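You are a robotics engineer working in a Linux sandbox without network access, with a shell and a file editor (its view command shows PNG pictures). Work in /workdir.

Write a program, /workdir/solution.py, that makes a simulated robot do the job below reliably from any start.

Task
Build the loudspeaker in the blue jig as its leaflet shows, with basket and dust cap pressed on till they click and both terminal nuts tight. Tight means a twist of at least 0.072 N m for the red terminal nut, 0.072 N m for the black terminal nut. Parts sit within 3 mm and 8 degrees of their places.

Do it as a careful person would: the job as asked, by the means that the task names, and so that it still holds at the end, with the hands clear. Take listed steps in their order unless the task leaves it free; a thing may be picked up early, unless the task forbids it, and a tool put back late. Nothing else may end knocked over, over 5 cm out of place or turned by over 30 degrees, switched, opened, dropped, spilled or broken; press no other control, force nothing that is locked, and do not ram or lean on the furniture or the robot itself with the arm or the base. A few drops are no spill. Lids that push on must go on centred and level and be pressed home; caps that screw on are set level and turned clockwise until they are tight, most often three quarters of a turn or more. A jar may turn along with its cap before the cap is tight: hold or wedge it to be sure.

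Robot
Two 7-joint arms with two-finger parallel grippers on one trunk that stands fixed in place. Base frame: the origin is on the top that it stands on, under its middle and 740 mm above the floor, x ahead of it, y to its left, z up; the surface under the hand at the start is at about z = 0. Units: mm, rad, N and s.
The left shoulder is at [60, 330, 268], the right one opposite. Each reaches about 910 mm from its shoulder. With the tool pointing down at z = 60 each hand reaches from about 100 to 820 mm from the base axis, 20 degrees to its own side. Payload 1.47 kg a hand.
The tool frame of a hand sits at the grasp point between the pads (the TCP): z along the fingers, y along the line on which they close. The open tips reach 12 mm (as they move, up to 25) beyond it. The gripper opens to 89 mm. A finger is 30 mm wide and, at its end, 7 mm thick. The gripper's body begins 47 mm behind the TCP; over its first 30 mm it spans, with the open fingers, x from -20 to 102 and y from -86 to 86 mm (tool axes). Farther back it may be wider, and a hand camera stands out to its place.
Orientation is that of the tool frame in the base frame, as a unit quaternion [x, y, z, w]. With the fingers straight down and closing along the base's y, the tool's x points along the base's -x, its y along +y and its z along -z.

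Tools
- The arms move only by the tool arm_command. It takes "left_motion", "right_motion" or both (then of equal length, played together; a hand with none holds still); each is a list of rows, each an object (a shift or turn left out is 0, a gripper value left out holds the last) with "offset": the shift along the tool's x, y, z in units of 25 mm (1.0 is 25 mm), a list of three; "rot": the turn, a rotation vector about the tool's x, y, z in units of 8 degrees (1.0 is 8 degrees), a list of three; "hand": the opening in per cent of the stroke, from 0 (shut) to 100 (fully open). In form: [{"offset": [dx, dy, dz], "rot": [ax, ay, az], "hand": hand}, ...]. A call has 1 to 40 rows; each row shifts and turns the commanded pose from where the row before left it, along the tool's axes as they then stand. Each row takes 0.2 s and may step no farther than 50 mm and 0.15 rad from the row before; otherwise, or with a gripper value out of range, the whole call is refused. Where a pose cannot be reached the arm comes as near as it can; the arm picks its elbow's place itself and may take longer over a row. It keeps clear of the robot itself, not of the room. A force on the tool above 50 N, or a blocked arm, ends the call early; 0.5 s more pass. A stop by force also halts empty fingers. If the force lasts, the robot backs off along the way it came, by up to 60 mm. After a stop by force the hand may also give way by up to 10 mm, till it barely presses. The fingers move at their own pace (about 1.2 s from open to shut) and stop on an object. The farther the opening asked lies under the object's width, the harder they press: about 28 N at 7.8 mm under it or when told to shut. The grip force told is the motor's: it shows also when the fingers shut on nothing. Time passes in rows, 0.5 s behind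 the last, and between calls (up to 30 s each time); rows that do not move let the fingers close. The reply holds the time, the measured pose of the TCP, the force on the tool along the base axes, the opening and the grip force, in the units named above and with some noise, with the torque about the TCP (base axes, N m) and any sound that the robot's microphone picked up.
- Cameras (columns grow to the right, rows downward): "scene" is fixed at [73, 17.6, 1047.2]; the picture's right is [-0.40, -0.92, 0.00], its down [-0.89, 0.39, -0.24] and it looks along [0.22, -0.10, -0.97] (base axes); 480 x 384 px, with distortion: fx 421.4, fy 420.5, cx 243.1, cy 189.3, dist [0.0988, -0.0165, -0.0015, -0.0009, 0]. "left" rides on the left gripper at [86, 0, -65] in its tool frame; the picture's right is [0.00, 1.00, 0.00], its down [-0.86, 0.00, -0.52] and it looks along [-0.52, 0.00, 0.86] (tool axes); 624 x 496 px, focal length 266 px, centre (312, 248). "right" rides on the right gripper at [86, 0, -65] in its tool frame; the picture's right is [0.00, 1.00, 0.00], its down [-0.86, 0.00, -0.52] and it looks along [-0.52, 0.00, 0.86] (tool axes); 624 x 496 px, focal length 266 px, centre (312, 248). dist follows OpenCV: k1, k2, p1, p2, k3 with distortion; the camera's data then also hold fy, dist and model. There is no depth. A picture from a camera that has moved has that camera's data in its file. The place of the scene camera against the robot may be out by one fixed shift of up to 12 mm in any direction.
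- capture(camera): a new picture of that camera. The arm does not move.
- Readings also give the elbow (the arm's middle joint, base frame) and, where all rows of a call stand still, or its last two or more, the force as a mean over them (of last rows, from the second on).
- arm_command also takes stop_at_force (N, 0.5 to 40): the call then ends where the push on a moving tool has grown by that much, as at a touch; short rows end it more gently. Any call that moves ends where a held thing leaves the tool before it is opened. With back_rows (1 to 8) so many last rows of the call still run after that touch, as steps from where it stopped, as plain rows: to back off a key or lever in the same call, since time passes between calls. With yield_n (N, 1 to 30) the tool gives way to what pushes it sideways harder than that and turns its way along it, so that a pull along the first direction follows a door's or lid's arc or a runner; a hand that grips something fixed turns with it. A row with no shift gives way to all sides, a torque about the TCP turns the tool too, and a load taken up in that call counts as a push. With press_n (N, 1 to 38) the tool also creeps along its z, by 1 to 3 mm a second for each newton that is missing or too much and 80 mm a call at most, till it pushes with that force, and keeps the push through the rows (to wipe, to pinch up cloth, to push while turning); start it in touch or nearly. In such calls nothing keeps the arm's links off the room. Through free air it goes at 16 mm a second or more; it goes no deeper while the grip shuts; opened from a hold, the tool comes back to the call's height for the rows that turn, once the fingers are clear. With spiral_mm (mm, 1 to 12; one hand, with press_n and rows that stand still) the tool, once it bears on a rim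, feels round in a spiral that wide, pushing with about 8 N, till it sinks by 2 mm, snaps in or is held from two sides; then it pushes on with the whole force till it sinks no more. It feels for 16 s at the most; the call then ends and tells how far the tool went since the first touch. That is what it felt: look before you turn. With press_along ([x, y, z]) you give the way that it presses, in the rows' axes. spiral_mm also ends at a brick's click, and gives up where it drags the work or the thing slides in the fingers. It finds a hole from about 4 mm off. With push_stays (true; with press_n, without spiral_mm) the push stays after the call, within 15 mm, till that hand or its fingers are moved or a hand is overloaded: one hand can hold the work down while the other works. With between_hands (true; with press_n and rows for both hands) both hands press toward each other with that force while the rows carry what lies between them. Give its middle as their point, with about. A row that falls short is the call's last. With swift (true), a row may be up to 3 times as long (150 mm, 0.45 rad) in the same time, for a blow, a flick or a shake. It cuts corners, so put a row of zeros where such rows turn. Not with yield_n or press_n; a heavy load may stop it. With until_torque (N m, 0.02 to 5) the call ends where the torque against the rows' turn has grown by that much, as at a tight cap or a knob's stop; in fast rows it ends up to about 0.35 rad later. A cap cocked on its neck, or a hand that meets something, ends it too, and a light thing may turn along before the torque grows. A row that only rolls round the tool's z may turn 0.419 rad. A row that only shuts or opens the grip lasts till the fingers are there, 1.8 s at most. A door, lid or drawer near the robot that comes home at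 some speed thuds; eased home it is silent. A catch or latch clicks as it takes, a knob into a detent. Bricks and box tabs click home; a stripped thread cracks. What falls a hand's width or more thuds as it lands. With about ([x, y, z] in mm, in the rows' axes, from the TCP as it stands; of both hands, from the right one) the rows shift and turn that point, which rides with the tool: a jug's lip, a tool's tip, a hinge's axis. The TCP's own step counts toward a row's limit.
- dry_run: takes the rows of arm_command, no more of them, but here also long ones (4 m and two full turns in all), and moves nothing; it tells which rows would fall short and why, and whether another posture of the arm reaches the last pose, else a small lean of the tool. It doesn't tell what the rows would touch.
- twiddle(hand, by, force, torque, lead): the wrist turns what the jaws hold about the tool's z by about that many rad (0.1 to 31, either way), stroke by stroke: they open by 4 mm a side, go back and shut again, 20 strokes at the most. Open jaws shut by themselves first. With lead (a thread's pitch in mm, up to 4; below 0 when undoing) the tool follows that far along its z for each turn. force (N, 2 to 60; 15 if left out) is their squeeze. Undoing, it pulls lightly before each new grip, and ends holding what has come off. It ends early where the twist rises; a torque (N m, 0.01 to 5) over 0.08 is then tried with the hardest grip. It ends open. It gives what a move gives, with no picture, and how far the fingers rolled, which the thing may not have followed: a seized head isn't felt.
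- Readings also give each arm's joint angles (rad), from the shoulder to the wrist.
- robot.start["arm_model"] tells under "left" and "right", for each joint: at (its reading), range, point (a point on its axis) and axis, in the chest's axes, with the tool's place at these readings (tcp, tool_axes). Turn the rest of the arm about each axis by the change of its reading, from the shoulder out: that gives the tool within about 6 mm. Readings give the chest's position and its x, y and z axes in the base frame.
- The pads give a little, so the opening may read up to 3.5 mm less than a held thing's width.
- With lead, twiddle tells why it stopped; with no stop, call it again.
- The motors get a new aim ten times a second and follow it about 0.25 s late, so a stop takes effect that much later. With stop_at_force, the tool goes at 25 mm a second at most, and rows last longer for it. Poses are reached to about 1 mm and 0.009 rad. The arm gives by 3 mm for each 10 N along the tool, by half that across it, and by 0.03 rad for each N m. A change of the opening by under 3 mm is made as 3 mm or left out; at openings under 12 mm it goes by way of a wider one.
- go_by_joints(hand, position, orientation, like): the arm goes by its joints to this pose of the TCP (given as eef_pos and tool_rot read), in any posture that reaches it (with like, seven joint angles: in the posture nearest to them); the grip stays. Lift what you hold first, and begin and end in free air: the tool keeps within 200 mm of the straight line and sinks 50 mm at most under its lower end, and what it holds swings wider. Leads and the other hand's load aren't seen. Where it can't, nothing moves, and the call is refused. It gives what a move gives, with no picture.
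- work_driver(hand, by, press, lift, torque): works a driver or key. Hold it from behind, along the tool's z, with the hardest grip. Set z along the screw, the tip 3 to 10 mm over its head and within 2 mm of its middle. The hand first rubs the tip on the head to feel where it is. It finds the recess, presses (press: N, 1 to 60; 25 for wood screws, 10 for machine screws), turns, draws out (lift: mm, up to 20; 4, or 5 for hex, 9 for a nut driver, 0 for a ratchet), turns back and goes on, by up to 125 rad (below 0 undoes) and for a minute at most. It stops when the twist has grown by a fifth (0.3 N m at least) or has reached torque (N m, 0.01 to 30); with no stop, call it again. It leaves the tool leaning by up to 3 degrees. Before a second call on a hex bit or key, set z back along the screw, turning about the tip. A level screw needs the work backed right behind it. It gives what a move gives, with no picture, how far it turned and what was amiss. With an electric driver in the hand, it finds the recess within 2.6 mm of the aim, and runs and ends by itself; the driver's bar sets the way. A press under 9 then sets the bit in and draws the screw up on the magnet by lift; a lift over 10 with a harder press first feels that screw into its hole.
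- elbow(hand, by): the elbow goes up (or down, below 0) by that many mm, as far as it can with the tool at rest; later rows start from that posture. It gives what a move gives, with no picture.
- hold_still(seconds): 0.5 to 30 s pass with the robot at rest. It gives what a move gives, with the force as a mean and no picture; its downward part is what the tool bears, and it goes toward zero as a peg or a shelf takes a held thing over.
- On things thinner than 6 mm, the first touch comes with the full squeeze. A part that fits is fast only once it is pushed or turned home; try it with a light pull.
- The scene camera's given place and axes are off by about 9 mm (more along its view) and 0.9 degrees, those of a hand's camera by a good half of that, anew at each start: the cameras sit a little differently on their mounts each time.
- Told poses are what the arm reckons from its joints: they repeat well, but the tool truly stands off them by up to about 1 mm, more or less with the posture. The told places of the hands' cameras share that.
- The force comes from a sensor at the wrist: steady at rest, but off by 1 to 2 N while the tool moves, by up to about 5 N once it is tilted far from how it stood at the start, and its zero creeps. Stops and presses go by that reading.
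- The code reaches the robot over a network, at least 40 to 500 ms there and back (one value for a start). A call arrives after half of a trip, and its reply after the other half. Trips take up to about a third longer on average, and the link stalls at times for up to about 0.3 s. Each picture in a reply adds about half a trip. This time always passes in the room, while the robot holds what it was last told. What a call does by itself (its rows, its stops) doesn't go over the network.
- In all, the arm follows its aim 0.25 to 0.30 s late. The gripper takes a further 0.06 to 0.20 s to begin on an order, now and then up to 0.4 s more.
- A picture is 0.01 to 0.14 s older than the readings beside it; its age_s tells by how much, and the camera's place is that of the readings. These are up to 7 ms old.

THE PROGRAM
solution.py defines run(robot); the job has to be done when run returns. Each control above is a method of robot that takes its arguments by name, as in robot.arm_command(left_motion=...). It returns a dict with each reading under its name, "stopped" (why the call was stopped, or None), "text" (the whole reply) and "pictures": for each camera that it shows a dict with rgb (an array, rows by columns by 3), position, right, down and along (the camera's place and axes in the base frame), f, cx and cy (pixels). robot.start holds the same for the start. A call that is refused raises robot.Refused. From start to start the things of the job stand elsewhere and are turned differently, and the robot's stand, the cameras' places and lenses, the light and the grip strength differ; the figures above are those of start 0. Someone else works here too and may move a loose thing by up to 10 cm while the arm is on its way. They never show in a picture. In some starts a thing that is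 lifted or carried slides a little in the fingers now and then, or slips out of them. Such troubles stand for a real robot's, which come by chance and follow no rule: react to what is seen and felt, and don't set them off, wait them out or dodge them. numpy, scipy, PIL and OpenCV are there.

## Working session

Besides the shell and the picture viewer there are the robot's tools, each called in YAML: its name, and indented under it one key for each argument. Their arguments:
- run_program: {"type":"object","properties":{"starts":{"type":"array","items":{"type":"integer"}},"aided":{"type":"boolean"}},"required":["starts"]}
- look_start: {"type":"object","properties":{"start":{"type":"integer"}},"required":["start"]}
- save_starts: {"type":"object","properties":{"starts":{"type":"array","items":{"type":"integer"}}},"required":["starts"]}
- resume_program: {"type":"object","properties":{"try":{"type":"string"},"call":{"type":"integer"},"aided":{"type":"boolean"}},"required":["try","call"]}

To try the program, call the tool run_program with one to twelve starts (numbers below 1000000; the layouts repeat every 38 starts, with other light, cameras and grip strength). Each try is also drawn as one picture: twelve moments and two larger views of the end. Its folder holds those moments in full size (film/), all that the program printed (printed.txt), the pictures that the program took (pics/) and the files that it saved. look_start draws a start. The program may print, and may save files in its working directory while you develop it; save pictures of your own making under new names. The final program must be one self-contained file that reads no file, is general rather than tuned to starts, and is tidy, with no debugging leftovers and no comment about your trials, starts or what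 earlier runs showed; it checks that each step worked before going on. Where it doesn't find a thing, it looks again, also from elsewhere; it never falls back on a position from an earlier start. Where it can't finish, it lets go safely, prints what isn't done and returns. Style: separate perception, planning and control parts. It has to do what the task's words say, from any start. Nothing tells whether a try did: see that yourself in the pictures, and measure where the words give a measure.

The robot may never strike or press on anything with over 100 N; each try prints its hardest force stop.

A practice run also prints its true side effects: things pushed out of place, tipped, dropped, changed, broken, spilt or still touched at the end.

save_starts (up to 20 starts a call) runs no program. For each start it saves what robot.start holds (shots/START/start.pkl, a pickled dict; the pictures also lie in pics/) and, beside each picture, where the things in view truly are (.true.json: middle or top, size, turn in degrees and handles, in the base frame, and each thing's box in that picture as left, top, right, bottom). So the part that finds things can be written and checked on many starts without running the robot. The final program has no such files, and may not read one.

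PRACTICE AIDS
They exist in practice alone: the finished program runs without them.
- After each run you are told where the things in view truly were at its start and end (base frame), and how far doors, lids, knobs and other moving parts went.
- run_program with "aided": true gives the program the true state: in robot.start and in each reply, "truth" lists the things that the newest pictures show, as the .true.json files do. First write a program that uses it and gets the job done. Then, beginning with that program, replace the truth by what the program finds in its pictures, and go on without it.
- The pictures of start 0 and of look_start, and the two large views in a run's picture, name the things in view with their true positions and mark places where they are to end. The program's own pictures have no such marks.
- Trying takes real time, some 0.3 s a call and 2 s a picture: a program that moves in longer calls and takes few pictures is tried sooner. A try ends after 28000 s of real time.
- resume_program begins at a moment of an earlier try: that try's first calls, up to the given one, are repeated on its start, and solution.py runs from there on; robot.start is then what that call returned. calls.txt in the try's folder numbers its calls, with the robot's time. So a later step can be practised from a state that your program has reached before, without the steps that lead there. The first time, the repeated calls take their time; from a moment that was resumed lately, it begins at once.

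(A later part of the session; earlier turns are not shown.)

```bash
cd /workdir && ls && wc -l src/*.py && cat mk.sh && cat dev/x6.py
```

```text
__pycache__
dev
lg
mk.sh
pics
pr
runs
shots
solution.py
src
start0
v
   115 src/a_geometry.py
   297 src/b_models.py
   281 src/c_vision.py
   251 src/d_finding.py
   144 src/e_scene.py
   284 src/f_planning.py
   299 src/g_grasps.py
   139 src/h_arm.py
   126 src/i_looking.py
   216 src/j_handling.py
   241 src/k_task.py
  2393 total
#!/bin/sh
cd /workdir; cat src/*.py dev/tail.py "$@" > solution.py; python -m py_compile solution.py


def experiment(robot):
    b=Builder(robot);b.park_left_arm();b.explore();b.feel_table();arm=b.arm;pl=b.planner;sc=b.scene
    arm.set_opening(0);hand=Hand(0)
    G=[t for t in sc.loose if t.shape is GASKET]
    jobs=[(t,s) for sh,ss in ((NUTS['red'],(90,0)),(NUTS['black'],(45,)),(COLLARS['black'],(90,)),(DUST_CAP,(90,)),(COPPER_RING,(90,)),(MAGNET,(90,)),(SPIDER,(90,))) for t in sc.loose if t.shape is sh for s in ss]+[(G[0],90),(G[1],45),(G[2],0)]
    for t,spin in jobs:
      try:
        v=b.look_at(t);b.locate(t,v+b.look_at(t,[x.eye for x in v]))
        sk=t.skin();top=sk[sk[:,2]>t.highest-.6];paths=[]
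        for az in range(0,360,30):
          for sp in (spin,-spin):
            p=turn(z=az)@turn(y=35)@tool_pose((0,0,0),sp)
            tips=carry(p,grid((-15,15),(-7,7),[tip_reach(0)]));edge=tips[tips[:,2]<tips[:,2].min()+.5].mean(0)
            c=top[length((top-t.middle+3*toward(float(az)))[:,:2]).argmin()]
            p=shift(*c-edge)@p;h=hover_over(p,hand,-p[:3,2],40);pull=40*toward(float(az))
            if min([cKDTree(o.skin()[:,:2]).query((sk+pull)[::5,:2])[0].min() for o in sc.things() if o is not t])>10: paths.append((h,p,shift(*pull)@p,shift(*pull)@h))
        way=b.head_for(approaches(pl,paths,[0],arm.posture,[t]),'x');pull=(way.path[2]-way.pose)[:3,3]
        arm.look();arm.glide(shift(z=4)@way.pose,stop_at_force=5);zero=arm.reading('contact_force')
        st=arm.line(shift(z=-4)@way.pose,0.5,stop_at_force=3);f0=arm.reading('contact_force')-zero;d0=(arm.pose-way.pose)[:3,3]
        arm.line(shift(z=-0.8)@arm.aim);f1=arm.reading('contact_force')-zero
        arm.line(shift(*pull)@arm.aim,4,stop_at_force=12);f2=arm.reading('contact_force')-zero
        arm.line(shift(z=4)@arm.aim);arm.glide(way.path[3]);before=t.middle;sh=t.shape;b.lose(t);b.find_lost();arm.set_opening(0)
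        n=min([o for o in sc.loose if o.shape is sh],key=lambda o:length(o.middle-before));t.pose=n.pose;sc.loose[sc.loose.index(n)]=t
        print(sh,spin,bool(st),d0.round(1),f0.round(1),f1.round(1),f2.round(1),'pull',pull.round(),'moved',(n.middle-before).round(),round(tilt_of(n.pose)))
      except Exception as e: print('fail',t.shape,repr(e));arm.back_out()
```

```bash
cd /workdir && cat src/g_*.py
```

```text
# ======================================================================================
# Planning: the steps of the leaflet, grasps and places
# ======================================================================================

ALL_ROUND = [turn(z=yaw) for yaw in range(0, 360, 15)]
EITHER_WAY = [turn(z=90), turn(z=-90)]
PITCHES = (-62, 42)
ROOM_MARGIN, TIGHT_MARGIN = 4.0, -0.5


@dataclass
class Grip:
    """How a part is held: across its width, along the y of one of some spots.

    The fingertips stand at a height on it; if they have to, as high as `highest` or as low as `lowest`.
    """
    width: float
    height: float
    highest: float
    lowest: float = 1.0
    spots: list = field(default_factory=lambda: ALL_ROUND)
    offset: float = 0.0

    def holds(self, thing, lean, offsets):
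        """Yields tool poses that lean against a thing's faces, and how far within the pads' edges it then lies."""
        ground = thing.lowest + 1
        for spot in self.spots:
            quarter = min((0, 90, 180, -90), key=lambda pitch: (thing.pose @ spot @ tool_pose(UP, 0, pitch))[2, 2])
            quarter = quarter if tilt_of(thing.pose @ spot) > 55 else 0
            level = min(self.highest, thing.shape.height / 2) if quarter else self.highest
            for pitch, offset in itertools.product({lean, -lean}, offsets):
                pad = spot @ tool_pose(level * UP, 0, quarter + pitch) @ shift(offset if pitch < 0 else -offset)
                corners = carry(pad, grid((-15, 15), (-self.width / 2 - 10, self.width / 2 + 10), [0]))
                down = -(thing.pose @ pad)[2, 2]
                depths = [(carry(thing.pose, corners)[:, 2].min() - ground) / max(down, 0.1), 7]
                if not quarter:
                    depths.append((corners[:, 2].min() - (self.lowest if lean else self.height)) / -pad[2, 2])
                if min(depths) > -0.01 and down > 0.5:
                    yield thing.pose @ pad @ shift(z=min(depths) - tip_reach(self.width)), min(*depths, 15 - abs(offset))


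GASKET_ENDS = [along_arc(32 * side) @ shift(-0.2, 8.2 * side) for side in (1, -1)]
GASKET_SPOTS = [spot @ way for spot in (shift(-1.1), *GASKET_ENDS) for way in EITHER_WAY]
COIL_SPOTS = [spot @ shift(z=24) @ turn(x=180) for spot in ALL_ROUND]
RIM_SPOTS = [turn(z=side) @ shift(54.8) @ way for side in (90, -90, 0) for way in EITHER_WAY]

# A part is fitted with its first grip. Any other only serves to get it out of a tight place.
GRIPS = {
    POLE_PLATE: [Grip(18, 10, 16, 9.5)],
    COPPER_RING: [Grip(26, 1, 3.4)],
    MAGNET: [Grip(58, 2.5, 8.5)],
    TOP_PLATE: [Grip(54, 2.8, 4.6)],
    BASKET: [Grip(18.5, 30, 35, 30, RIM_SPOTS)],
    **{shape: [Grip(15, 1.5, 5.7, offset=5)] for shape in COLLARS.values()},
    **{shape: [Grip(20.5, 6.5, 9.4)] for shape in NUTS.values()},
    SPIDER: [Grip(28, 3, 5.5, 3)],
    CONE: [Grip(22, 37, 40, 36), Grip(22, 12, 16, 3, COIL_SPOTS)],
    DUST_CAP: [Grip(30, 2, 4)],
    GASKET: [Grip(10.5, 3.7, 6.4, spots=GASKET_SPOTS), Grip(77.8, 2, 6.4, spots=[shift(-9.5), flat(-9.5, 0, 0, 180)])],
}

# For the parts that click: the opening at which the fingertips bear on them, and the height at which they do.
PRESS_SPOTS = {BASKET: (33.0, 12.0), DUST_CAP: (0.0, 14.0)}


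@dataclass(eq=False)
class Step:
    """A part goes to a seat in the frame of its base.

    Above the seat by `mouth`, it meets what guides it; above it by `proud`, it is let go or has to be driven home.
    """
    shape: Shape
    base: Shape
    seat: np.ndarray
    mouth: float
    proud: float = 0.0

    @property
    def rest(self):
        """How far above its seat the part stays when it is let go."""
        return 0.0 if self.shape in COLLARS.values() else self.proud

    @property
    def central(self):
        return not self.seat[:2, 3].any()


STEPS = [
    Step(POLE_PLATE, JIG, shift(z=6), 3),
    Step(COPPER_RING, POLE_PLATE, shift(z=8), 14),
    Step(MAGNET, POLE_PLATE, shift(z=5), 9),
    Step(TOP_PLATE, MAGNET, shift(z=10), 3),
    Step(BASKET, TOP_PLATE, shift(z=7.2), 13, 1.4),
    *(Step(COLLARS[paint], BASKET, shift(*STUDS[paint], 38.7), 19, 9) for paint in ('black', 'red')),
    *(Step(NUTS[paint], BASKET, shift(*STUDS[paint], 46.7), 11, 4.4) for paint in ('red', 'black')),
    Step(SPIDER, BASKET, shift(z=12.2), 3),
    Step(CONE, SPIDER, shift(z=-17.2), 24),
    Step(DUST_CAP, CONE, shift(z=37.3), 6, 1.0),
    *(Step(GASKET, BASKET, turn(z=side) @ shift(GASKET_RADIUS, 0, 40.2), 5) for side in (180, 90, 0, 270)),
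]


def seat_of(scene, step):
    base = next(thing for thing in scene.things() if thing.shape is step.base)
    yaw = heading(base.place - carry(scene.jig.pose, (-77, 0, 0))) if base.shape.round else yaw_of(base.pose)
    if step.shape is GASKET:
        yaw += wrap(yaw_of(scene.jig.pose) - yaw) / 2
    return flat(*base.place, yaw) @ step.seat


def open_seats(scene, shape):
    """The poses in which a part would rest if it fell into its place now."""
    steps = itertools.takewhile(lambda step: step.shape is shape, [step for step in STEPS if step not in scene.built])
    return [shift(z=step.rest) @ seat_of(scene, step) for step in steps]


def sits(thing, seat):
    """Whether a thing is on a seat."""
    twist = 0 if thing.shape.round else abs(wrap(yaw_of(thing.pose) - yaw_of(seat)))
    return (apart(shift(*thing.middle), seat) < 2.3 and twist < 4 and tilt_of(thing.pose) < 7
            and -2.5 < thing.place[2] - seat[2, 3] < 1.5 and thing.highest - thing.shape.height - seat[2, 3] < 2.4)


@dataclass
class Approach:
    """A path that leads straight in, from a pose in free air to the pose where the fingers do their work."""
    path: tuple
    posture: np.ndarray
    opening: float
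    merit: float
    width: float = 0.0
    square: bool = False

    @property
    def hover(self):
        return self.path[0]

    @property
    def pose(self):
        return self.path[1]


def hover_over(pose, hand, along, least):
    """The pose from which the hand comes straight in along some line, clear of whatever lies on the table."""
    return shift(*along * max(least, (SAFE_HEIGHT - hand.lowest(pose)) / max(along[2], 0.8))) @ pose


def along_path(path):
    """Poses of the tool on its way in, and beyond it if the path goes on."""
    hover, pose, *beyond = path
    return [shift(*share * (hover - pose)[:3, 3]) @ pose for share in (0, 0.12, 0.3, 0.5, 0.75)] + beyond


def approaches(planner, paths, openings, start, ignored=(), least=2.0, merits=itertools.repeat(0), tight=False):
    """Those of some paths that are clear at one of some openings, the best first.

    The hand keeps at least `least` from the things on the table, and a margin from the room unless the place is tight.
    """
    found, hands = [], [Hand(opening) for opening in openings]
    for path, postures, reached, merit in zip(paths, *planner.postures(paths, tight), merits) if paths else ():
        for hand in hands if reached else ():
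            room = planner.room_clearance(postures, hand).min() - (TIGHT_MARGIN if tight else ROOM_MARGIN)
            gap = min(room, planner.thing_clearance(along_path(path), hand, ignored) - least) if room > 0 else room
            if gap > 0:
                merit += (4 * np.log(min(gap, 18) + 1) + hand.opening / 2 - 4 * planner.chain.cramped(postures).any()
                          - length((postures[0] - start) * JOINT_COSTS))
                found.append(Approach(path, postures[0], hand.opening, merit))
                break
    return sorted(found, key=lambda approach: -approach.merit)


def pitch_for(hold):
    """The pitch of the hand at which a part that sits so in the fingers is upright."""
    return heading(-hold[[2, 0], 2])


def grasps(planner, thing, start, ignored=()):
    """Yields the ways to take a thing: square to it, then leaning more and more, and last those with little room.

    A thing that lies upside down on the table is taken with a strong lean, so that the hand can turn it over.
    """
    grips, tilt, on_table = GRIPS[thing.shape], tilt_of(thing.pose), thing.lowest < 4
    tiers = [(0, [grips[0].offset]), (0, (9, -9)), *((lean, (12, 8, 2, -5)) for lean in (8, 16, 25, 34, 42, 50))]
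    tiers = [(*tier, False) for tier in (tiers[::-1] if tilt > 130 and on_table else tiers)]
    tiers += [(lean, (14, 11, 6, 0, -6, -11), True) for lean in (12, 20, 29, 38, 46, 56)]
    for (lean, offsets, tight), grip in itertools.product(tiers, grips):
        hand, paths, merits = Hand(grip.width), [], []
        for pose, within in [hold for hold in grip.holds(thing, lean, offsets) if not hand.cuts(hold[0], thing)]:
            hold = inverse(pose) @ thing.pose
            paths.append((hover_over(pose, hand, -pose[:3, 2], 40), pose))
            merits.append(2 * min(within, 4) - max(hold[0, 3], -3 * hold[0, 3]) / 6
                          - abs(pitch_for(hold) - np.clip(pitch_for(hold), *PITCHES)) / 3)
        openings = min(grip.width + 13, FULL_OPENING), grip.width + (5 if tight else 7)
        for grasp in approaches(planner, paths, openings, start, [thing, *ignored], 2.0 * on_table, merits, tight):
            grasp.width, grasp.square = grip.width, grip is grips[0] and not lean and tilt <= 55
            grasp.lean = lean  # DEV
            if Hand(grasp.opening).cuts(grasp.pose, thing):
                grasp.opening = openings[-1]
            yield grasp


def blockers(planner, ways, movable):
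    """The fewest of some movable things that have to go before one of some ways is clear."""
    def in_the_way(way):
        tools, hand, things = along_path(way.path), Hand(way.opening), planner.scene.things()
        return [other for other in movable if planner.thing_clearance(tools, hand, set(things) - {other}) < 2.5]

    return min(map(in_the_way, itertools.islice(ways, 12)), key=len, default=[])


def pulls(scene, thing):
    """Shifts that take a thing out of a tight place, the best first."""
    skin = thing.skin()[::9]
    taken = cKDTree(np.vstack([other.skin() for other in scene.things() if other is not thing]))

    def freedom(pull):
        swept = skin + np.linspace(pull / 5, pull, 9)[:, None]
        gaps = [block.distance(skin + pull + height * UP).min() for block in scene.furniture() for height in (0, 70)]
        gaps += [RIGHT_COLUMN.distance(skin + pull).mean() - 80, length(thing.place + pull - scene.jig.place) - 40]
        barred = min(block.distance(swept).min() for block in [*scene.furniture(), RIGHT_FOOT]) < -2
        return min(*gaps, 70) - length(pull) / 8 - 35 * (taken.query(swept)[0].min() < 4) - 200 * barred

    shifts = [reach * toward(side) for reach, side in grid((50, 85, 125), range(0, 360, 30))]
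    return sorted(shifts, key=freedom, reverse=True)[:12]


def hooks(thing, pull):
    """Yields poses that put an edge of the shut fingers just behind a thing, each with how well it will lead it."""
    skin, fingers, ahead = thing.skin()[::3], finger_boxes(0)[:4], unit(pull)
    level = max(thing.highest - 4.5, thing.lowest + 1.5)
    skews, sides = ((0, 20, -20, 180), [0]) if thing.shape.round else (range(-90, 91, 30), (0, 25, -25))
    backs = np.arange(0, thing.shape.radius + 20)[:, None] * ahead
    for lean, skew, spin, side in grid((20, 34, 47), skews, range(0, 360, 90), sides):
        pose = turn(z=heading(pull) + skew) @ turn(y=lean) @ tool_pose((0, 0, 0), spin)
        tips = carry(pose, grid((-15, 15), (-7, 7), [tip_reach(0)]))
        edge = tips[np.argsort(tips[:, 2])[:2]].mean(0)
        pose = shift(*np.r_[skin.mean(0)[:2], level] + side * np.cross(UP, ahead) - edge) @ pose
        gaps = np.min([box.distance(carry(inverse(pose), skin + backs[:, None])) for box in fingers], (0, 2))
        if gaps.min() < 0 < gaps[-1] - 2:
            yield shift(*-backs[np.flatnonzero(gaps < 2)[-1] + 1]) @ pose, -abs(skew) / 20 - abs(side) / 8 - lean / 8


def drags(planner, thing, start, ignored=()):
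    """Yields the ways to draw a thing out of a tight place with the fingertips."""
    hand = Hand(0)
    for pull in pulls(planner.scene, thing):
        paths, merits = [], []
        for pose, merit in hooks(thing, pull):
            hover = hover_over(pose, hand, -pose[:3, 2], 40)
            paths.append((hover, *(shift(*pull * part / 4) @ pose for part in range(5)), shift(*pull) @ hover))
            merits.append(merit)
        yield from approaches(planner, paths, [0], start, [thing, *ignored], 1.0, merits, tight=True)


def placings(planner, load, seats, start, least=0.3):
    """The ways to bring a held part to one of some seats."""
    hand, poses = Hand(load.width, load), [seat @ inverse(load.pose) for seat in seats]
    paths = [(hover_over(pose, hand, UP, 35), pose) for pose in poses]
    return approaches(planner, paths, (load.width + 7, load.width + 4), start, least=least)


def settings_down(planner, load, spots, start):
    """Yields the ways to set a held part down on one of some spots, as nearly upright as the hand can turn it."""
    needed, stances = pitch_for(load.pose), [np.eye(4)]
    for pitch in np.sign(needed) * np.arange(min(abs(needed) - 5, 62), 25, -10):
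        tool = tool_pose((0, 0, 0), 0, pitch)
        tool[:3, 3] = np.r_[-carry(tool, load.middle)[:2], 0.5 - Hand(load.width, load).lowest(tool)]
        stances.append(tool @ load.pose)
    for stance, spot in itertools.product(stances[int(abs(needed) > 62):], spots):
        yield from placings(planner, load, [shift(*spot) @ spin @ stance for spin in ALL_ROUND], start, 4)


def reaches_down(planner, tips, yaws, opening, start, ignored=(), least=2.0):
    """The ways to bring the empty hand's fingertips straight down to a point, at one of some yaws."""
    hand, poses = Hand(opening), [tool_pose(tips + tip_reach(opening) * UP, yaw) for yaw in yaws]
    paths = [(hover_over(pose, hand, UP, 20), pose) for pose in poses]
    return approaches(planner, paths, [opening], start, ignored, least)


def free_spots(scene, shape, near, shunned=()):
    """Places on the table where a part may lie within easy reach and away from some others, the best first."""
    low, high = scene.area()
    spots = grid(np.arange(low[0] + 80, high[0], 12), np.arange(low[1] + 90, high[1] - 40 - shape.radius, 12), [3])
    reach = length(spots[:, :2] - RIGHT_COLUMN.at)
    spots = spots[(reach > 265) & (reach < 620)]
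    taken = cKDTree(np.vstack([thing.skin()[::5, :2] for thing in scene.things()]))
    gaps = [taken.query(spots[:, :2])[0], length(spots - scene.jig.place) - 85]
    gaps += [block.distance(spots) - 25 for block in scene.furniture()]
    shunned = [*shunned, *(thing.middle for thing in scene.loose if thing.shape in TALL)]
    gaps += [length((spots - place)[:, :2]) - 90 for place in shunned]
    gaps = np.min(gaps, 0) - shape.radius
    merits = np.minimum(gaps, 40 if shape in TALL else 25) - length(spots - near) / 40
    chosen = []
    for spot in spots[np.argsort(-merits)][gaps[np.argsort(-merits)] > 3]:
        if all(length(spot - other) > 40 for other in chosen):
            chosen.append(spot)
            yield spot * [1, 1, 0]
```

```bash
cd /workdir && cat src/j_*.py
```

```text
# ======================================================================================
# Control: handling loose parts
# ======================================================================================


class Handler(Observer):
    """Picks parts up and sets them down.

    `overreach` is how much farther the fingertips reach than modelled, and `failed` are the grasps that went wrong.
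    """

    def __init__(self, robot):
        super().__init__(robot)
        self.overreach, self.failed = 0.0, []

    def feel_table(self):
        """Touches the table, to learn how far the fingertips reach as the camera reckons it."""
        arm, spots = self.arm, free_spots(self.scene, MAGNET, self.scene.jig.place)
        ways = (way for spot in spots for way in reaches_down(self.planner, spot, range(0, 360, 30), 20, arm.posture))
        arm.set_opening(20)
        way = self.head_for(ways, 'touch the table')
        arm.glide(shift(z=7) @ way.pose, stop_at_force=TOUCH)
        if not arm.line(shift(z=-7) @ way.pose, 1.0, stop_at_force=4):
            raise Trouble('the table was not felt')
        self.overreach = arm.pose[2, 3] - way.pose[2, 3]
        arm.glide(way.hover)

    def search(self, shape):
        """Gives a loose part, after looking again from elsewhere while one like it is missing."""
        scene = self.scene
        for look_again in (self.look_all_over, self.look_under_cone, self.look_round_jig, self.look_all_over):
            if shape in scene.missing():
                look_again(shape)
        known = [thing for thing in scene.loose if thing.shape is shape]
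        if not known:
            raise Trouble(f'the {shape} was not found')
        return max(known, key=lambda thing: thing.place[2] > 20)

    def look_all_over(self, shape):
        area = self.scene.area(self.scene.jig.place, 1000)
        self.survey(area, 8)
        self.take_stock(area, shape)

    def look_under_cone(self, shape):
        for cone in [thing for thing in self.scene.loose if thing.shape is CONE]:
            area = self.scene.area(cone.middle, 120)
            self.clear_away([cone], [Thing(CONE, cone.pose)])
            self.survey(area, 3)
            self.take_stock(area, shape)

    def look_round_jig(self, shape):
        jig = self.scene.jig
        self.look_from(low_viewpoints(self.planner, self.camera, jig, self.arm.hand))
        self.take_stock(self.scene.area(jig.place, 160), shape)

    def clear_away(self, things, waiting):
        """Moves some things away from others, which wait for their turn."""
        for thing in things:
            print(f'Moving the {thing.shape} out of the way.')
            self.take(thing, waiting=waiting)
            self.set_aside([other.middle for other in waiting])

    def untried(self, ways):
        """Yields the ways that are unlike those that have failed."""
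        return (way for way in ways if all(length(step_between(way.pose, pose)) > 22 for pose in self.failed))

    def head_for(self, ways, purpose):
        """Goes to the start of the first of some ways that the arm gets to. Gives that way."""
        for way in itertools.islice(self.untried(ways), 6):
            try:
                self.arm.travel(way.hover, way.posture)
                return way
            except NoWay:
                self.failed.append(way.pose)
        self.failed = []
        raise Trouble(f'there is no way to {purpose}')

    def free(self, thing, waiting):
        """Makes a thing fit to be taken, by moving its neighbours or by drawing it into the open. Gives the thing."""
        planner, scene, start = self.planner, self.scene, self.arm.posture
        for _ in range(5):
            movable = [other for other in scene.loose if other.shape in GRIPS and other not in (thing, *waiting)]
            in_the_way = [other for other in scene.overhanging(thing, thing.highest) if other in movable]
            if not in_the_way and any(self.untried(grasps(planner, thing, start))):
                return thing
            in_the_way = in_the_way or blockers(planner, self.untried(grasps(planner, thing, start, movable)), movable)
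            way = None if in_the_way else next(self.untried(drags(planner, thing, start)), None)
            if way:
                thing = self.drag(thing, way)
                continue
            in_the_way = in_the_way or blockers(planner, drags(planner, thing, start, movable), movable)
            if not in_the_way:
                break
            self.clear_away(in_the_way, [*waiting, thing])
        self.failed = []
        scene.loose.sort(key=lambda other: other is thing)
        views = self.look_at(thing)
        self.locate(thing, views + self.look_at(thing, [view.eye for view in views]))
        raise Trouble(f'there is no way to take the {thing.shape}')

    def approach(self, thing, way):
        """Goes to the start of a way to a thing and measures the thing. Gives the pose that the way now leads to."""
        arm, hold = self.arm, inverse(way.pose) @ thing.pose
        arm.set_opening(way.opening)
        views = self.look_at(thing, [carry(way.hover, self.camera.mount[:3, 3])])
        self.failed.append(way.pose)
        arm.travel(way.hover, way.posture)
        self.failed.pop()
        self.locate(thing, views + [self.look()])
        return thing.pose @ inverse(hold) @ shift(z=-self.overreach)

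    def drag(self, thing, way):
        """Draws a thing over the table with the fingertips. Gives it as it is found afterwards."""
        arm, pull = self.arm, shift(*(way.path[-1] - way.hover)[:3, 3])
        print(f'Drawing the {thing.shape} into the open.')
        before = thing.middle
        self.approach(thing, way)
        pose = shift(*(thing.middle - before)[:2]) @ way.pose @ shift(z=-self.overreach)
        self.failed.append(way.pose)
        self.lose(thing)
        arm.glide(pose, stop_at_force=TOUCH)
        print('  drag', pull[:2, 3].round(), step_between(pose, arm.pose).round(1), arm.reading('contact_force'))  # DEV
        arm.line(pull @ pose, 10, stop_at_force=12)
        print('  drag', step_between(pose, arm.pose).round(1), arm.reading('contact_force'), arm.reply['stopped'])  # DEV
        arm.glide(shift(*(way.hover - way.pose)[:3, 3]) @ arm.aim, 15)
        self.find_lost()
        self.search(thing.shape)
        alike = [other for other in self.scene.loose if other.shape is thing.shape]
        return min(alike, key=lambda other: apart(other.pose, pull @ thing.pose))

    def choose_grasp(self, thing, suits):
        """The best grasp of a thing, if possible one that suits; and whether it does."""
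        options = self.untried(grasps(self.planner, thing, self.arm.posture))
        best = next(options)
        for grasp in itertools.takewhile(lambda grasp: suits and grasp.square, itertools.chain([best], options)):
            if suits(Load(thing.shape, inverse(grasp.pose) @ thing.pose, grasp.width)):
                return grasp, True
        return best, False

    def take(self, thing, suits=None, waiting=()):
        """Picks up a loose thing, if it can in a way that suits. Tells whether it does."""
        arm, scene = self.arm, self.scene
        for _ in range(3):
            thing = self.free(thing, waiting)
            grasp, suited = self.choose_grasp(thing, suits)
            pose = self.approach(thing, grasp)
            if length(step_between(grasp.pose, pose)[3:]) < 4:
                break
        else:
            raise Trouble(f'it is not clear how the {thing.shape} lies')
        self.failed.append(pose)
        self.lose(thing)
        arm.glide(pose, stop_at_force=TOUCH)
        arm.set_opening(0)
        scene.load = Load(thing.shape, inverse(arm.pose) @ thing.pose, grasp.width)
        scene.load.pose[1, 3] = carry(inverse(pose), thing.place)[1]
        print('  down', thing.shape, 'lean', grasp.lean, grasp.width, arm.opening, suited, step_between(pose, arm.pose).round(1))  # DEV
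        self.feel_load()
        self.measure_grip()
        self.failed.pop()
        arm.glide(hover_over(shift(*(grasp.hover - grasp.pose)[:3, 3]) @ pose, arm.hand, UP, 0), 15)
        self.feel_load()
        return suited

    def holds(self):
        return self.scene.load and abs(self.arm.opening + 1 - self.scene.load.width) < 4.5

    def feel_load(self):
        if not self.holds():
            raise Trouble(f'the fingers do not hold the {self.scene.load.shape}')

    def measure_grip(self):
        """Measures how the closing fingers have moved the part, while it still lies where it did."""
        load, view = self.scene.load, self.arm.look()
        held = Thing(load.shape, view.tool @ load.pose)
        fitted, support = refine(held, [view], self.scene.around(held), 4, 0.05)
        print('  grip', step_between(load.pose, inverse(view.tool) @ fitted.pose).round(1), round(support, 2))  # DEV
        NOTE('grip', held, [view], self.scene.around(held))  # DEV
        if support > 0.7 and (load.shape is GASKET or length(fitted.skin() - held.skin()).max() > 1.4):
            load.pose = inverse(view.tool) @ fitted.pose

    def load_has_slid(self, limit=1.1):
        """Checks how the held part sits in the fingers."""
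        load, view = self.scene.load, self.arm.look()
        self.feel_load()
        fitted, slide = sliding(Thing(load.shape, view.tool @ load.pose), view)
        print('  load', self.arm.opening, step_between(load.pose, inverse(view.tool) @ fitted.pose).round(1), round(slide, 1))  # DEV
        NOTE('load', Thing(load.shape, view.tool @ load.pose), [view])  # DEV
        if slide > limit:
            load.pose = inverse(view.tool) @ fitted.pose
        return slide > limit

    def release(self, way):
        """Lets go of the load and lifts the hand."""
        self.arm.set_opening(way.opening)
        self.views, self.lost, self.scene.load = [], None, None
        self.arm.rise(way.hover[2, 3] - self.arm.aim[2, 3])

    def set_aside(self, shunned=()):
        """Sets the held part down where it is easy to take, away from some places."""
        arm, scene, load = self.arm, self.scene, self.scene.load
        spots = list(itertools.islice(free_spots(scene, load.shape, arm.pose[:3, 3], shunned), 10))
        way = self.head_for(settings_down(self.planner, load, spots, arm.posture), f'put the {load.shape} down')
        doubt = 5.0 if self.load_has_slid() else 1.5
        thing = Thing(load.shape, way.pose @ load.pose)
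        if not arm.line(shift(z=doubt + 3.5) @ way.pose, stop_at_force=TOUCH):
            arm.line(shift(z=-doubt) @ way.pose, 1.0, stop_at_force=3)
        print('  aside', way.pose[:3, 3].round(), round(tilt_of(thing.pose)), step_between(way.pose, arm.pose).round(1))  # DEV
        self.feel_load()
        self.release(way)
        scene.loose.insert(0, thing)
        if tilt_of(thing.pose) > 1:
            self.lose(thing)
            self.find_lost()
```

```bash
cd /workdir && cat src/a_*.py src/b_*.py
```

```text
"""Builds the loudspeaker in the blue jig, in the order of its leaflet.

The file has five parts: geometry, models of the things, perception, planning and control.
Lengths are in mm, forces in N, and angles in degrees except for joints. A pose is a 4 x 4 matrix.
"""
import contextlib
import itertools
import re
from collections import Counter
from dataclasses import dataclass, field

import cv2
import numpy as np
from scipy import ndimage
from scipy.optimize import least_squares
from scipy.sparse.csgraph import dijkstra
from scipy.spatial import cKDTree
from scipy.spatial.transform import Rotation

# ======================================================================================
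# Geometry
# ======================================================================================

UP = np.array([0.0, 0.0, 1.0])


def shift(x=0.0, y=0.0, z=0.0):
    pose = np.eye(4)
    pose[:3, 3] = x, y, z
    return pose


def turn(x=0.0, y=0.0, z=0.0):
    """The pose that turns by a rotation vector."""
    pose = np.eye(4)
    pose[:3, :3] = cv2.Rodrigues(np.radians([x, y, z]).astype(float))[0]
    return pose


def flat(x, y, z=0.0, yaw=0.0):
    return shift(x, y, z) @ turn(z=yaw)


def inverse(pose):
    result = np.eye(4)
    result[:3, :3] = pose[:3, :3].T
    result[:3, 3] = -pose[:3, :3].T @ pose[:3, 3]
    return result


def carry(pose, points):
    """Takes points from a pose's own frame to the frame that the pose is given in."""
    return np.asarray(points, float) @ pose[:3, :3].T + pose[:3, 3]


def nudged(pose, step):
    """Shifts a pose by step[:3] and turns it about its own origin by step[3:], in the outer axes."""
    result = turn(*step[3:]) @ pose
    result[:3, 3] = pose[:3, 3] + step[:3]
    return result


def step_between(start, end):
    """The step that nudges one pose into another."""
    rotation = Rotation.from_matrix(end[:3, :3] @ start[:3, :3].T).as_rotvec(degrees=True)
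    return np.r_[end[:3, 3] - start[:3, 3], rotation]


def length(vectors):
    return np.linalg.norm(vectors, axis=-1)


def unit(vectors):
    return vectors / np.maximum(length(vectors), 1e-9)[..., None]


def wrap(degrees):
    return (degrees + 180.0) % 360.0 - 180.0


def heading(vector):
    return float(np.degrees(np.arctan2(vector[1], vector[0])))


def toward(degrees):
    """Level unit vectors with these headings."""
    angle = np.radians(degrees)
    return np.stack([np.cos(angle), np.sin(angle), np.zeros_like(angle)], -1)


def yaw_of(pose):
    return heading(pose[:3, 0])


def tilt_of(pose):
    return float(np.degrees(np.arccos(np.clip(pose[2, 2], -1, 1))))


def apart(first, second):
    """The level distance between two poses."""
    return float(length(first[:2, 3] - second[:2, 3]))


def spaced(start, end, spacing):
    """The middles of equal pieces, none longer than the spacing, of a line or an interval."""
    start, end = np.asarray(start, float), np.asarray(end, float)
    count = max(1, int(np.ceil(np.linalg.norm(end - start) / spacing)))
    return start + np.multiply.outer((np.arange(count) + 0.5) / count, end - start)


def grid(*axes):
    """All combinations of the values along some axes, as rows."""
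    return np.stack(np.meshgrid(*axes, indexing='ij'), -1).reshape(-1, len(axes)).astype(float)


# ======================================================================================
# Models of the things
# ======================================================================================


def line_edge(start, end, spacing):
    """Points along a straight edge, each with the edge's direction, as rows of six."""
    points = spaced(start, end, spacing)
    return np.c_[points, np.tile(unit(np.subtract(end, start)), (len(points), 1))]


class Lathe:
    """A solid of revolution about an upright axis. Its profile of (r, z) runs anticlockwise."""

    CELL = 0.1

    def __init__(self, paint, profile, at=(0.0, 0.0), arc=180.0):
        self.paint, self.arc, self.at = paint, arc, np.array([*at, 0.0])
        self.profile = np.array(profile, float)
        self.sides = list(zip(self.profile, np.roll(self.profile, -1, 0)))
        cells = np.round(self.profile / self.CELL).astype(np.int32) + [0, 1]
        section = np.zeros(cells.max(0)[::-1] + 2, np.uint8)
        self.section = cv2.erode(cv2.fillPoly(section, [cells], 1), None).astype(bool)

    def contains(self, points):
        x, y, z = np.moveaxis(points - self.at, -1, 0)
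        rows = np.clip(z / self.CELL + 1.5, 0, self.section.shape[0] - 1).astype(int)
        columns = np.minimum(np.sqrt(x * x + y * y) / self.CELL + 0.5, self.section.shape[1] - 1)
        inside = self.section[rows, columns.astype(int)]
        return inside if self.arc >= 180 else inside & (np.abs(y) < x * np.tan(np.radians(self.arc)))

    def point(self, corner, angle):
        return self.at + corner[0] * toward(angle) + corner[1] * UP

    def circle(self, corner, spacing):
        angles = spaced(-self.arc, self.arc, np.degrees(spacing / corner[0]))
        return np.c_[self.point(corner, angles), toward(angles + 90)]

    def edges(self, eye, spacing):
        """Its creases, and the lines where its curved sides turn away from the eye."""
        found = [self.circle(corner, spacing) for corner in self.profile if corner[0] > 0]
        eye = eye - self.at
        for start, end in self.sides:
            out, up = end - start
            angles = [-self.arc, self.arc] if self.arc < 180 else []
            if abs(up) > 1 and start[0] + end[0] > 0:
                cosine = (start[0] + (eye[2] - start[1]) * out / up) / max(length(eye[:2]), 1e-6)
                if abs(cosine) < 1:
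                    angles += [wrap(heading(eye) + side * np.degrees(np.arccos(cosine))) for side in (1, -1)]
            found += [line_edge(self.point(start, angle), self.point(end, angle), spacing)
                      for angle in angles if abs(angle) <= self.arc]
        return np.vstack(found)

    def skin(self, spacing):
        return np.vstack([self.circle(corner, spacing)[:, :3] for start, end in self.sides
                          for corner in [start, *spaced(start, end, spacing)] if corner[0] > 0])


class Box:
    """A cuboid between two corners, which are given in the frame of a pose."""

    def __init__(self, paint, low, high, pose=np.eye(4)):
        self.paint = paint
        self.half = np.abs(np.subtract(high, low)) / 2
        self.pose = pose @ shift(*np.add(low, high) / 2)

    def contains(self, points):
        return (np.abs(carry(inverse(self.pose), points)) < self.half - 0.05).all(-1)

    def distance(self, points):
        beyond = np.abs(carry(inverse(self.pose), points)) - self.half
        return length(np.maximum(beyond, 0)) + np.minimum(beyond.max(-1), 0)

    def hides(self, eye, points, margin):
        eye, points = carry(inverse(self.pose), eye), carry(inverse(self.pose), points)
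        faces = np.array([-self.half - margin, self.half + margin])[:, None]
        crossings = (faces - eye) / (points - eye + 1e-9)
        enters, leaves = crossings.min(0).max(-1), crossings.max(0).min(-1)
        return np.maximum(enters, 0) < np.minimum(leaves, 1)

    def edges(self, eye, spacing):
        corners = [np.array(signs) for signs in itertools.product((-1, 1), repeat=3)]
        return np.vstack([line_edge(*carry(self.pose, [a * self.half, b * self.half]), spacing)
                          for a, b in itertools.combinations(corners, 2) if (a != b).sum() == 1])

    def skin(self, spacing):
        axes = [np.linspace(-1, 1, int(2 * half / spacing) + 2) for half in self.half]
        grid = np.stack(np.meshgrid(*axes), -1).reshape(-1, 3)
        return carry(self.pose, grid[np.abs(grid).max(1) == 1] * self.half)


class Post:
    """An upright cylinder that stands on the table."""

    def __init__(self, at, radius, height):
        self.at, self.radius, self.height = np.array(at, float), radius, height

    def distance(self, points):
        return np.maximum(length(points[..., :2] - self.at) - self.radius, points[..., 2] - self.height)

    def hides(self, eye, points, margin):
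        rays = points - eye
        nearest = rays[:, :2] @ (self.at - eye[:2]) / (length(rays[:, :2]) ** 2 + 1e-9)
        under_top = (self.height - eye[2]) / np.minimum(rays[:, 2], -1e-9)
        return self.distance(eye + rays * np.clip(np.maximum(nearest, under_top), 0, 1)[:, None]) < margin


class Shape:
    """The union of some solids. It stands on z = 0."""

    def __init__(self, name, solids, round_=True):
        self.name, self.solids, self.round = name, solids, round_
        rough = np.vstack([solid.skin(8.0) for solid in solids])
        self.radius, self.height = length(rough[:, :2]).max(), rough[:, 2].max()
        self.spacing = max(0.8, self.radius / 22)
        skins = [solid.skin(1.5 * self.spacing) for solid in solids]
        self.skin = np.vstack(skins)
        self.skin_paints = np.repeat([solid.paint for solid in solids], [len(skin) for skin in skins])
        self.bounds = np.array([self.skin.min(0) - 0.5, self.skin.max(0) + 0.5])

    def __repr__(self):
        return self.name

    def trace(self, eye, points):
        """For rays from the eye through the points: the paint first met ('' for none), and how far off."""
        rays = unit(points - eye)
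        crossings = (self.bounds[:, None] - eye) / (rays + 1e-9)
        enters, leaves = crossings.min(0).max(-1), crossings.max(0).min(-1)
        depths = np.linspace(enters, leaves, int(np.clip((leaves - enters).max() / 0.4, 8, 110)), axis=1)
        samples = eye + rays[:, None] * depths[..., None]
        paints, nearest = np.full(len(points), '', self.skin_paints.dtype), np.full(len(points), np.inf)
        for solid in self.solids:
            depth = np.where(solid.contains(samples), depths, np.inf).min(1)
            paints[depth < nearest] = solid.paint
            nearest = np.minimum(nearest, depth)
        return paints, nearest

    def visible_edges(self, eye):
        """Edge points that the eye sees, their directions, and whether the paint changes across them."""
        edges = np.vstack([solid.edges(eye, self.spacing) for solid in self.solids])
        points, along = edges[:, :3], edges[:, 3:]
        across = 0.45 * unit(np.cross(along, points - eye))
        (left, left_depth), (right, right_depth) = (self.trace(eye, points + side * across) for side in (1, -1))
        depth = length(points - eye)
        seen = (np.maximum(left_depth, right_depth) > depth - 0.6) & (np.minimum(left_depth, right_depth) > depth - 6)
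        return points[seen], along[seen], (left != right)[seen]


def tube(paint, inner, outer, bottom, top, **where):
    return Lathe(paint, [(inner, bottom), (outer, bottom), (outer, top), (inner, top)], **where)


def pin(radius, bottom, top, point, at):
    """A steel pin with a pointed end."""
    profile = [(0, bottom), (radius, bottom), (radius, top - point), (1.5, top), (0, top)]
    return Lathe('steel', profile, at)


def collar(paint):
    return Shape(f'{paint} collar', [tube(paint, 3.0, 7.5, 0, 8)])


def nut(paint):
    profile = [(2.5, 0), (6.1, 0), (6.1, 2), (10.15, 2), (10.15, 12), (2.5, 12)]
    return Shape(f'{paint} nut', [Lathe(paint, profile)])


STUDS = {'red': (-78.0, 18.0), 'black': (-78.0, -18.0)}
GASKET_RADIUS = 55.9

POLE_PLATE = Shape('pole plate', [Lathe('steel', [
    (0, 0), (28, 0), (28, 5), (15.5, 5), (15.5, 6.7), (14.3, 8), (9, 8), (9, 21), (8, 22), (0, 22)])])
COPPER_RING = Shape('copper ring', [Lathe('copper', [
    (10.3, 0), (13, 0), (13, 5.7), (10.3, 5.7), (9.6, 5), (9.6, 0.7)])])
MAGNET = Shape('ring magnet', [tube('black', 16.1, 28.9, 0, 12)])
TOP_PLATE = Shape('top plate', [Lathe('brass', [
    (11.8, 0), (15, 0), (15, 2), (27, 2), (27, 7), (14.4, 7), (14.4, 11), (12.4, 11), (11.8, 10.4)])])
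BASKET = Shape('basket', [
    Lathe('steel', [(15, 0), (32.5, 0), (32.5, 14), (31, 14), (29.6, 12.8), (29.6, 12), (23.3, 12), (23.3, 3),
                    (15, 3)]),
    Lathe('steel', [(48, 36), (64, 36), (64, 43), (62, 43), (61, 42), (61, 40.5), (56.5, 40.5), (56.5, 39),
                    (48.5, 39)]),
    *(Box('steel', (0, -7, -1), (31, 7, 1), turn(z=yaw) @ shift(31.5, 0, 11) @ turn(y=-53))
      for yaw in range(45, 360, 90)),
    Box('wood', (-90, -29.5, 35.5), (-62, 29.5, 38.7)),
    *(pin(2.4, 38.7, 57.3, 1.5, at) for at in STUDS.values())], round_=False)
COLLARS = {paint: collar(paint) for paint in STUDS}
NUTS = {paint: nut(paint) for paint in STUDS}
SPIDER = Shape('spider', [Lathe('amber', [(11.5, 0), (28.8, 0), (28.8, 1.6), (14, 2), (14, 7.8), (11.5, 7.8)])])
CONE = Shape('cone', [
    Lathe('black', [(10.4, 24.5), (44, 44), (56, 44), (56, 45.3), (50.5, 45.3), (48.5, 48), (45.5, 48),
                    (43, 45.3), (10.4, 26.5)]),
    tube('copper', 9.8, 11, 0, 42.5)])
DUST_CAP = Shape('dust cap', [Lathe('black', [
    (0, 0), (14.9, 0), (14.9, 6), (12.6, 9.6), (9, 12.2), (4.6, 13.6), (0, 14)])])
GASKET = Shape('gasket segment', [tube('grey', 51.3, 60.5, 0, 9, at=(-GASKET_RADIUS, 0), arc=40)], round_=False)
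JIG = Shape('jig', [
    Box('blue', (-93.4, -51.4, 0), (45.7, 51.4, 6)), tube('blue', 29.3, 33.7, 6, 9),
    *(pin(4.5, 6, 76, 5, (-77, side * 35.3)) for side in (1, -1))], round_=False)
JIG_REVERSED = flat(-48, 0, 0, 180)
CONE_STAND = Shape('cone stand', [Box('wood', (-35, -35, 0), (35, 35, 8)), tube('wood', 0, 8.5, 8, 24)], round_=False)
LEAFLET = Shape('leaflet', [Box('paper', (0, -210, -2), (326, 210, 0), shift(z=1.5) @ turn(y=-54))], round_=False)


@dataclass(eq=False)
class Thing:
    shape: Shape
    pose: np.ndarray

    @property
    def place(self):
        return self.pose[:3, 3]

    @property
    def middle(self):
        return carry(self.pose, UP * self.shape.height / 2)

    @property
    def lowest(self):
        return self.skin()[:, 2].min()

    @property
    def highest(self):
        return self.skin()[:, 2].max()

    def skin(self):
        return carry(self.pose, self.shape.skin)

    def contains(self, points):
        points = carry(inverse(self.pose), points)
        return np.any([solid.contains(points) for solid in self.shape.solids], 0)

    def may_meet(self, eye, rays):
        return length(np.cross(rays, self.middle - eye)) < np.hypot(self.shape.radius, self.shape.height / 2)

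    def overlaps(self, other):
        """Whether it takes up the same room as another thing, and does not just rest on it."""
        raised = Thing(self.shape, shift(z=1.5) @ self.pose)
        near = apart(self.pose, other.pose) < self.shape.radius + other.shape.radius
        return near and max(raised.contains(other.skin()).mean(), other.contains(raised.skin()).mean()) > 0.12

    def turned_over(self):
        return Thing(self.shape, self.pose @ shift(z=self.shape.height) @ turn(x=180))

    def on_rim(self):
        """A round thing, stood on the table like a wheel."""
        hub = flat(*self.middle[:2], self.shape.radius, heading(self.pose[:3, 2])) @ turn(y=90)
        return Thing(self.shape, hub @ shift(z=-self.shape.height / 2))


@dataclass(eq=False)
class Load(Thing):
    """A thing in the hand, with its pose in the tool frame and its width between the fingers."""
    width: float


REVERSIBLE = (COPPER_RING, MAGNET, TOP_PLATE, GASKET, *COLLARS.values())
WHEELS = (COPPER_RING, MAGNET, *COLLARS.values(), *NUTS.values())
RIGHT_FOOT, RIGHT_COLUMN = Post((60, -330), 64, 14), Post((60, -330), 49, 320)
LEFT_ARM_PARKED = [Post((60, 330), 64, 600), Box('white', (-60, 190, 470), (520, 560, 750)),
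                   Box('white', (370, 380, 380), (600, 600, 750))]
MAST = [Post((0, 0), 50, 50), Post((0, 0), 40, 95), Box('black', (-90, -28, 90), (85, 28, 130)),
        Box('black', (-32, -22, 0), (22, 22, 900), shift(-24, 0, 117) @ turn(y=-7))]
FULL_OPENING = 88.9
CAMERA_MOUNT = shift(86, 0, -65) @ turn(y=-31.15) @ turn(z=90)


def along_arc(degrees):
    """The pose that slides a gasket segment along itself."""
    return shift(-GASKET_RADIUS) @ turn(z=degrees) @ shift(GASKET_RADIUS)


def tool_pose(place, yaw, pitch=0.0):
    """Fingers down, with the camera on the side that the yaw points to. Pitch lowers that side."""
    return shift(*place) @ turn(z=yaw) @ turn(y=pitch) @ turn(x=180)


def tip_reach(opening):
    """How far the fingertips stand beyond the TCP. They swing on links of 55 mm."""
    return np.sqrt(55.0 ** 2 - (opening / 2 - 9) ** 2) - 29.9


def finger_boxes(opening):
    """Pad, rib, pivot and knuckle of each finger, in the tool frame."""
    tips = [turn(z=side) @ shift(0, opening / 2, tip_reach(opening)) for side in (0, 180)]
    corners = [((-15.5, 0, -38), (15.5, 7, 0)), ((-10, 7, -38), (10, 13, -6)),
               ((-14, 0, -55), (14, 24, -35)), ((-9, 10, -85), (9, 55 - opening / 7, -50))]
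    return [Box('black', low, high, tip) for low, high in corners for tip in tips]


def hand_boxes(opening):
    """The fingers, the gripper's body and the camera, in the tool frame."""
    return finger_boxes(opening) + [Box('white', (-34, -54, -150), (34, 54, -47)),
                                    Box('black', (-58, -18, -125), (-30, 18, -80)),
                                    Box('black', (-14, -14, -30), (14, 14, 0), CAMERA_MOUNT)]
```

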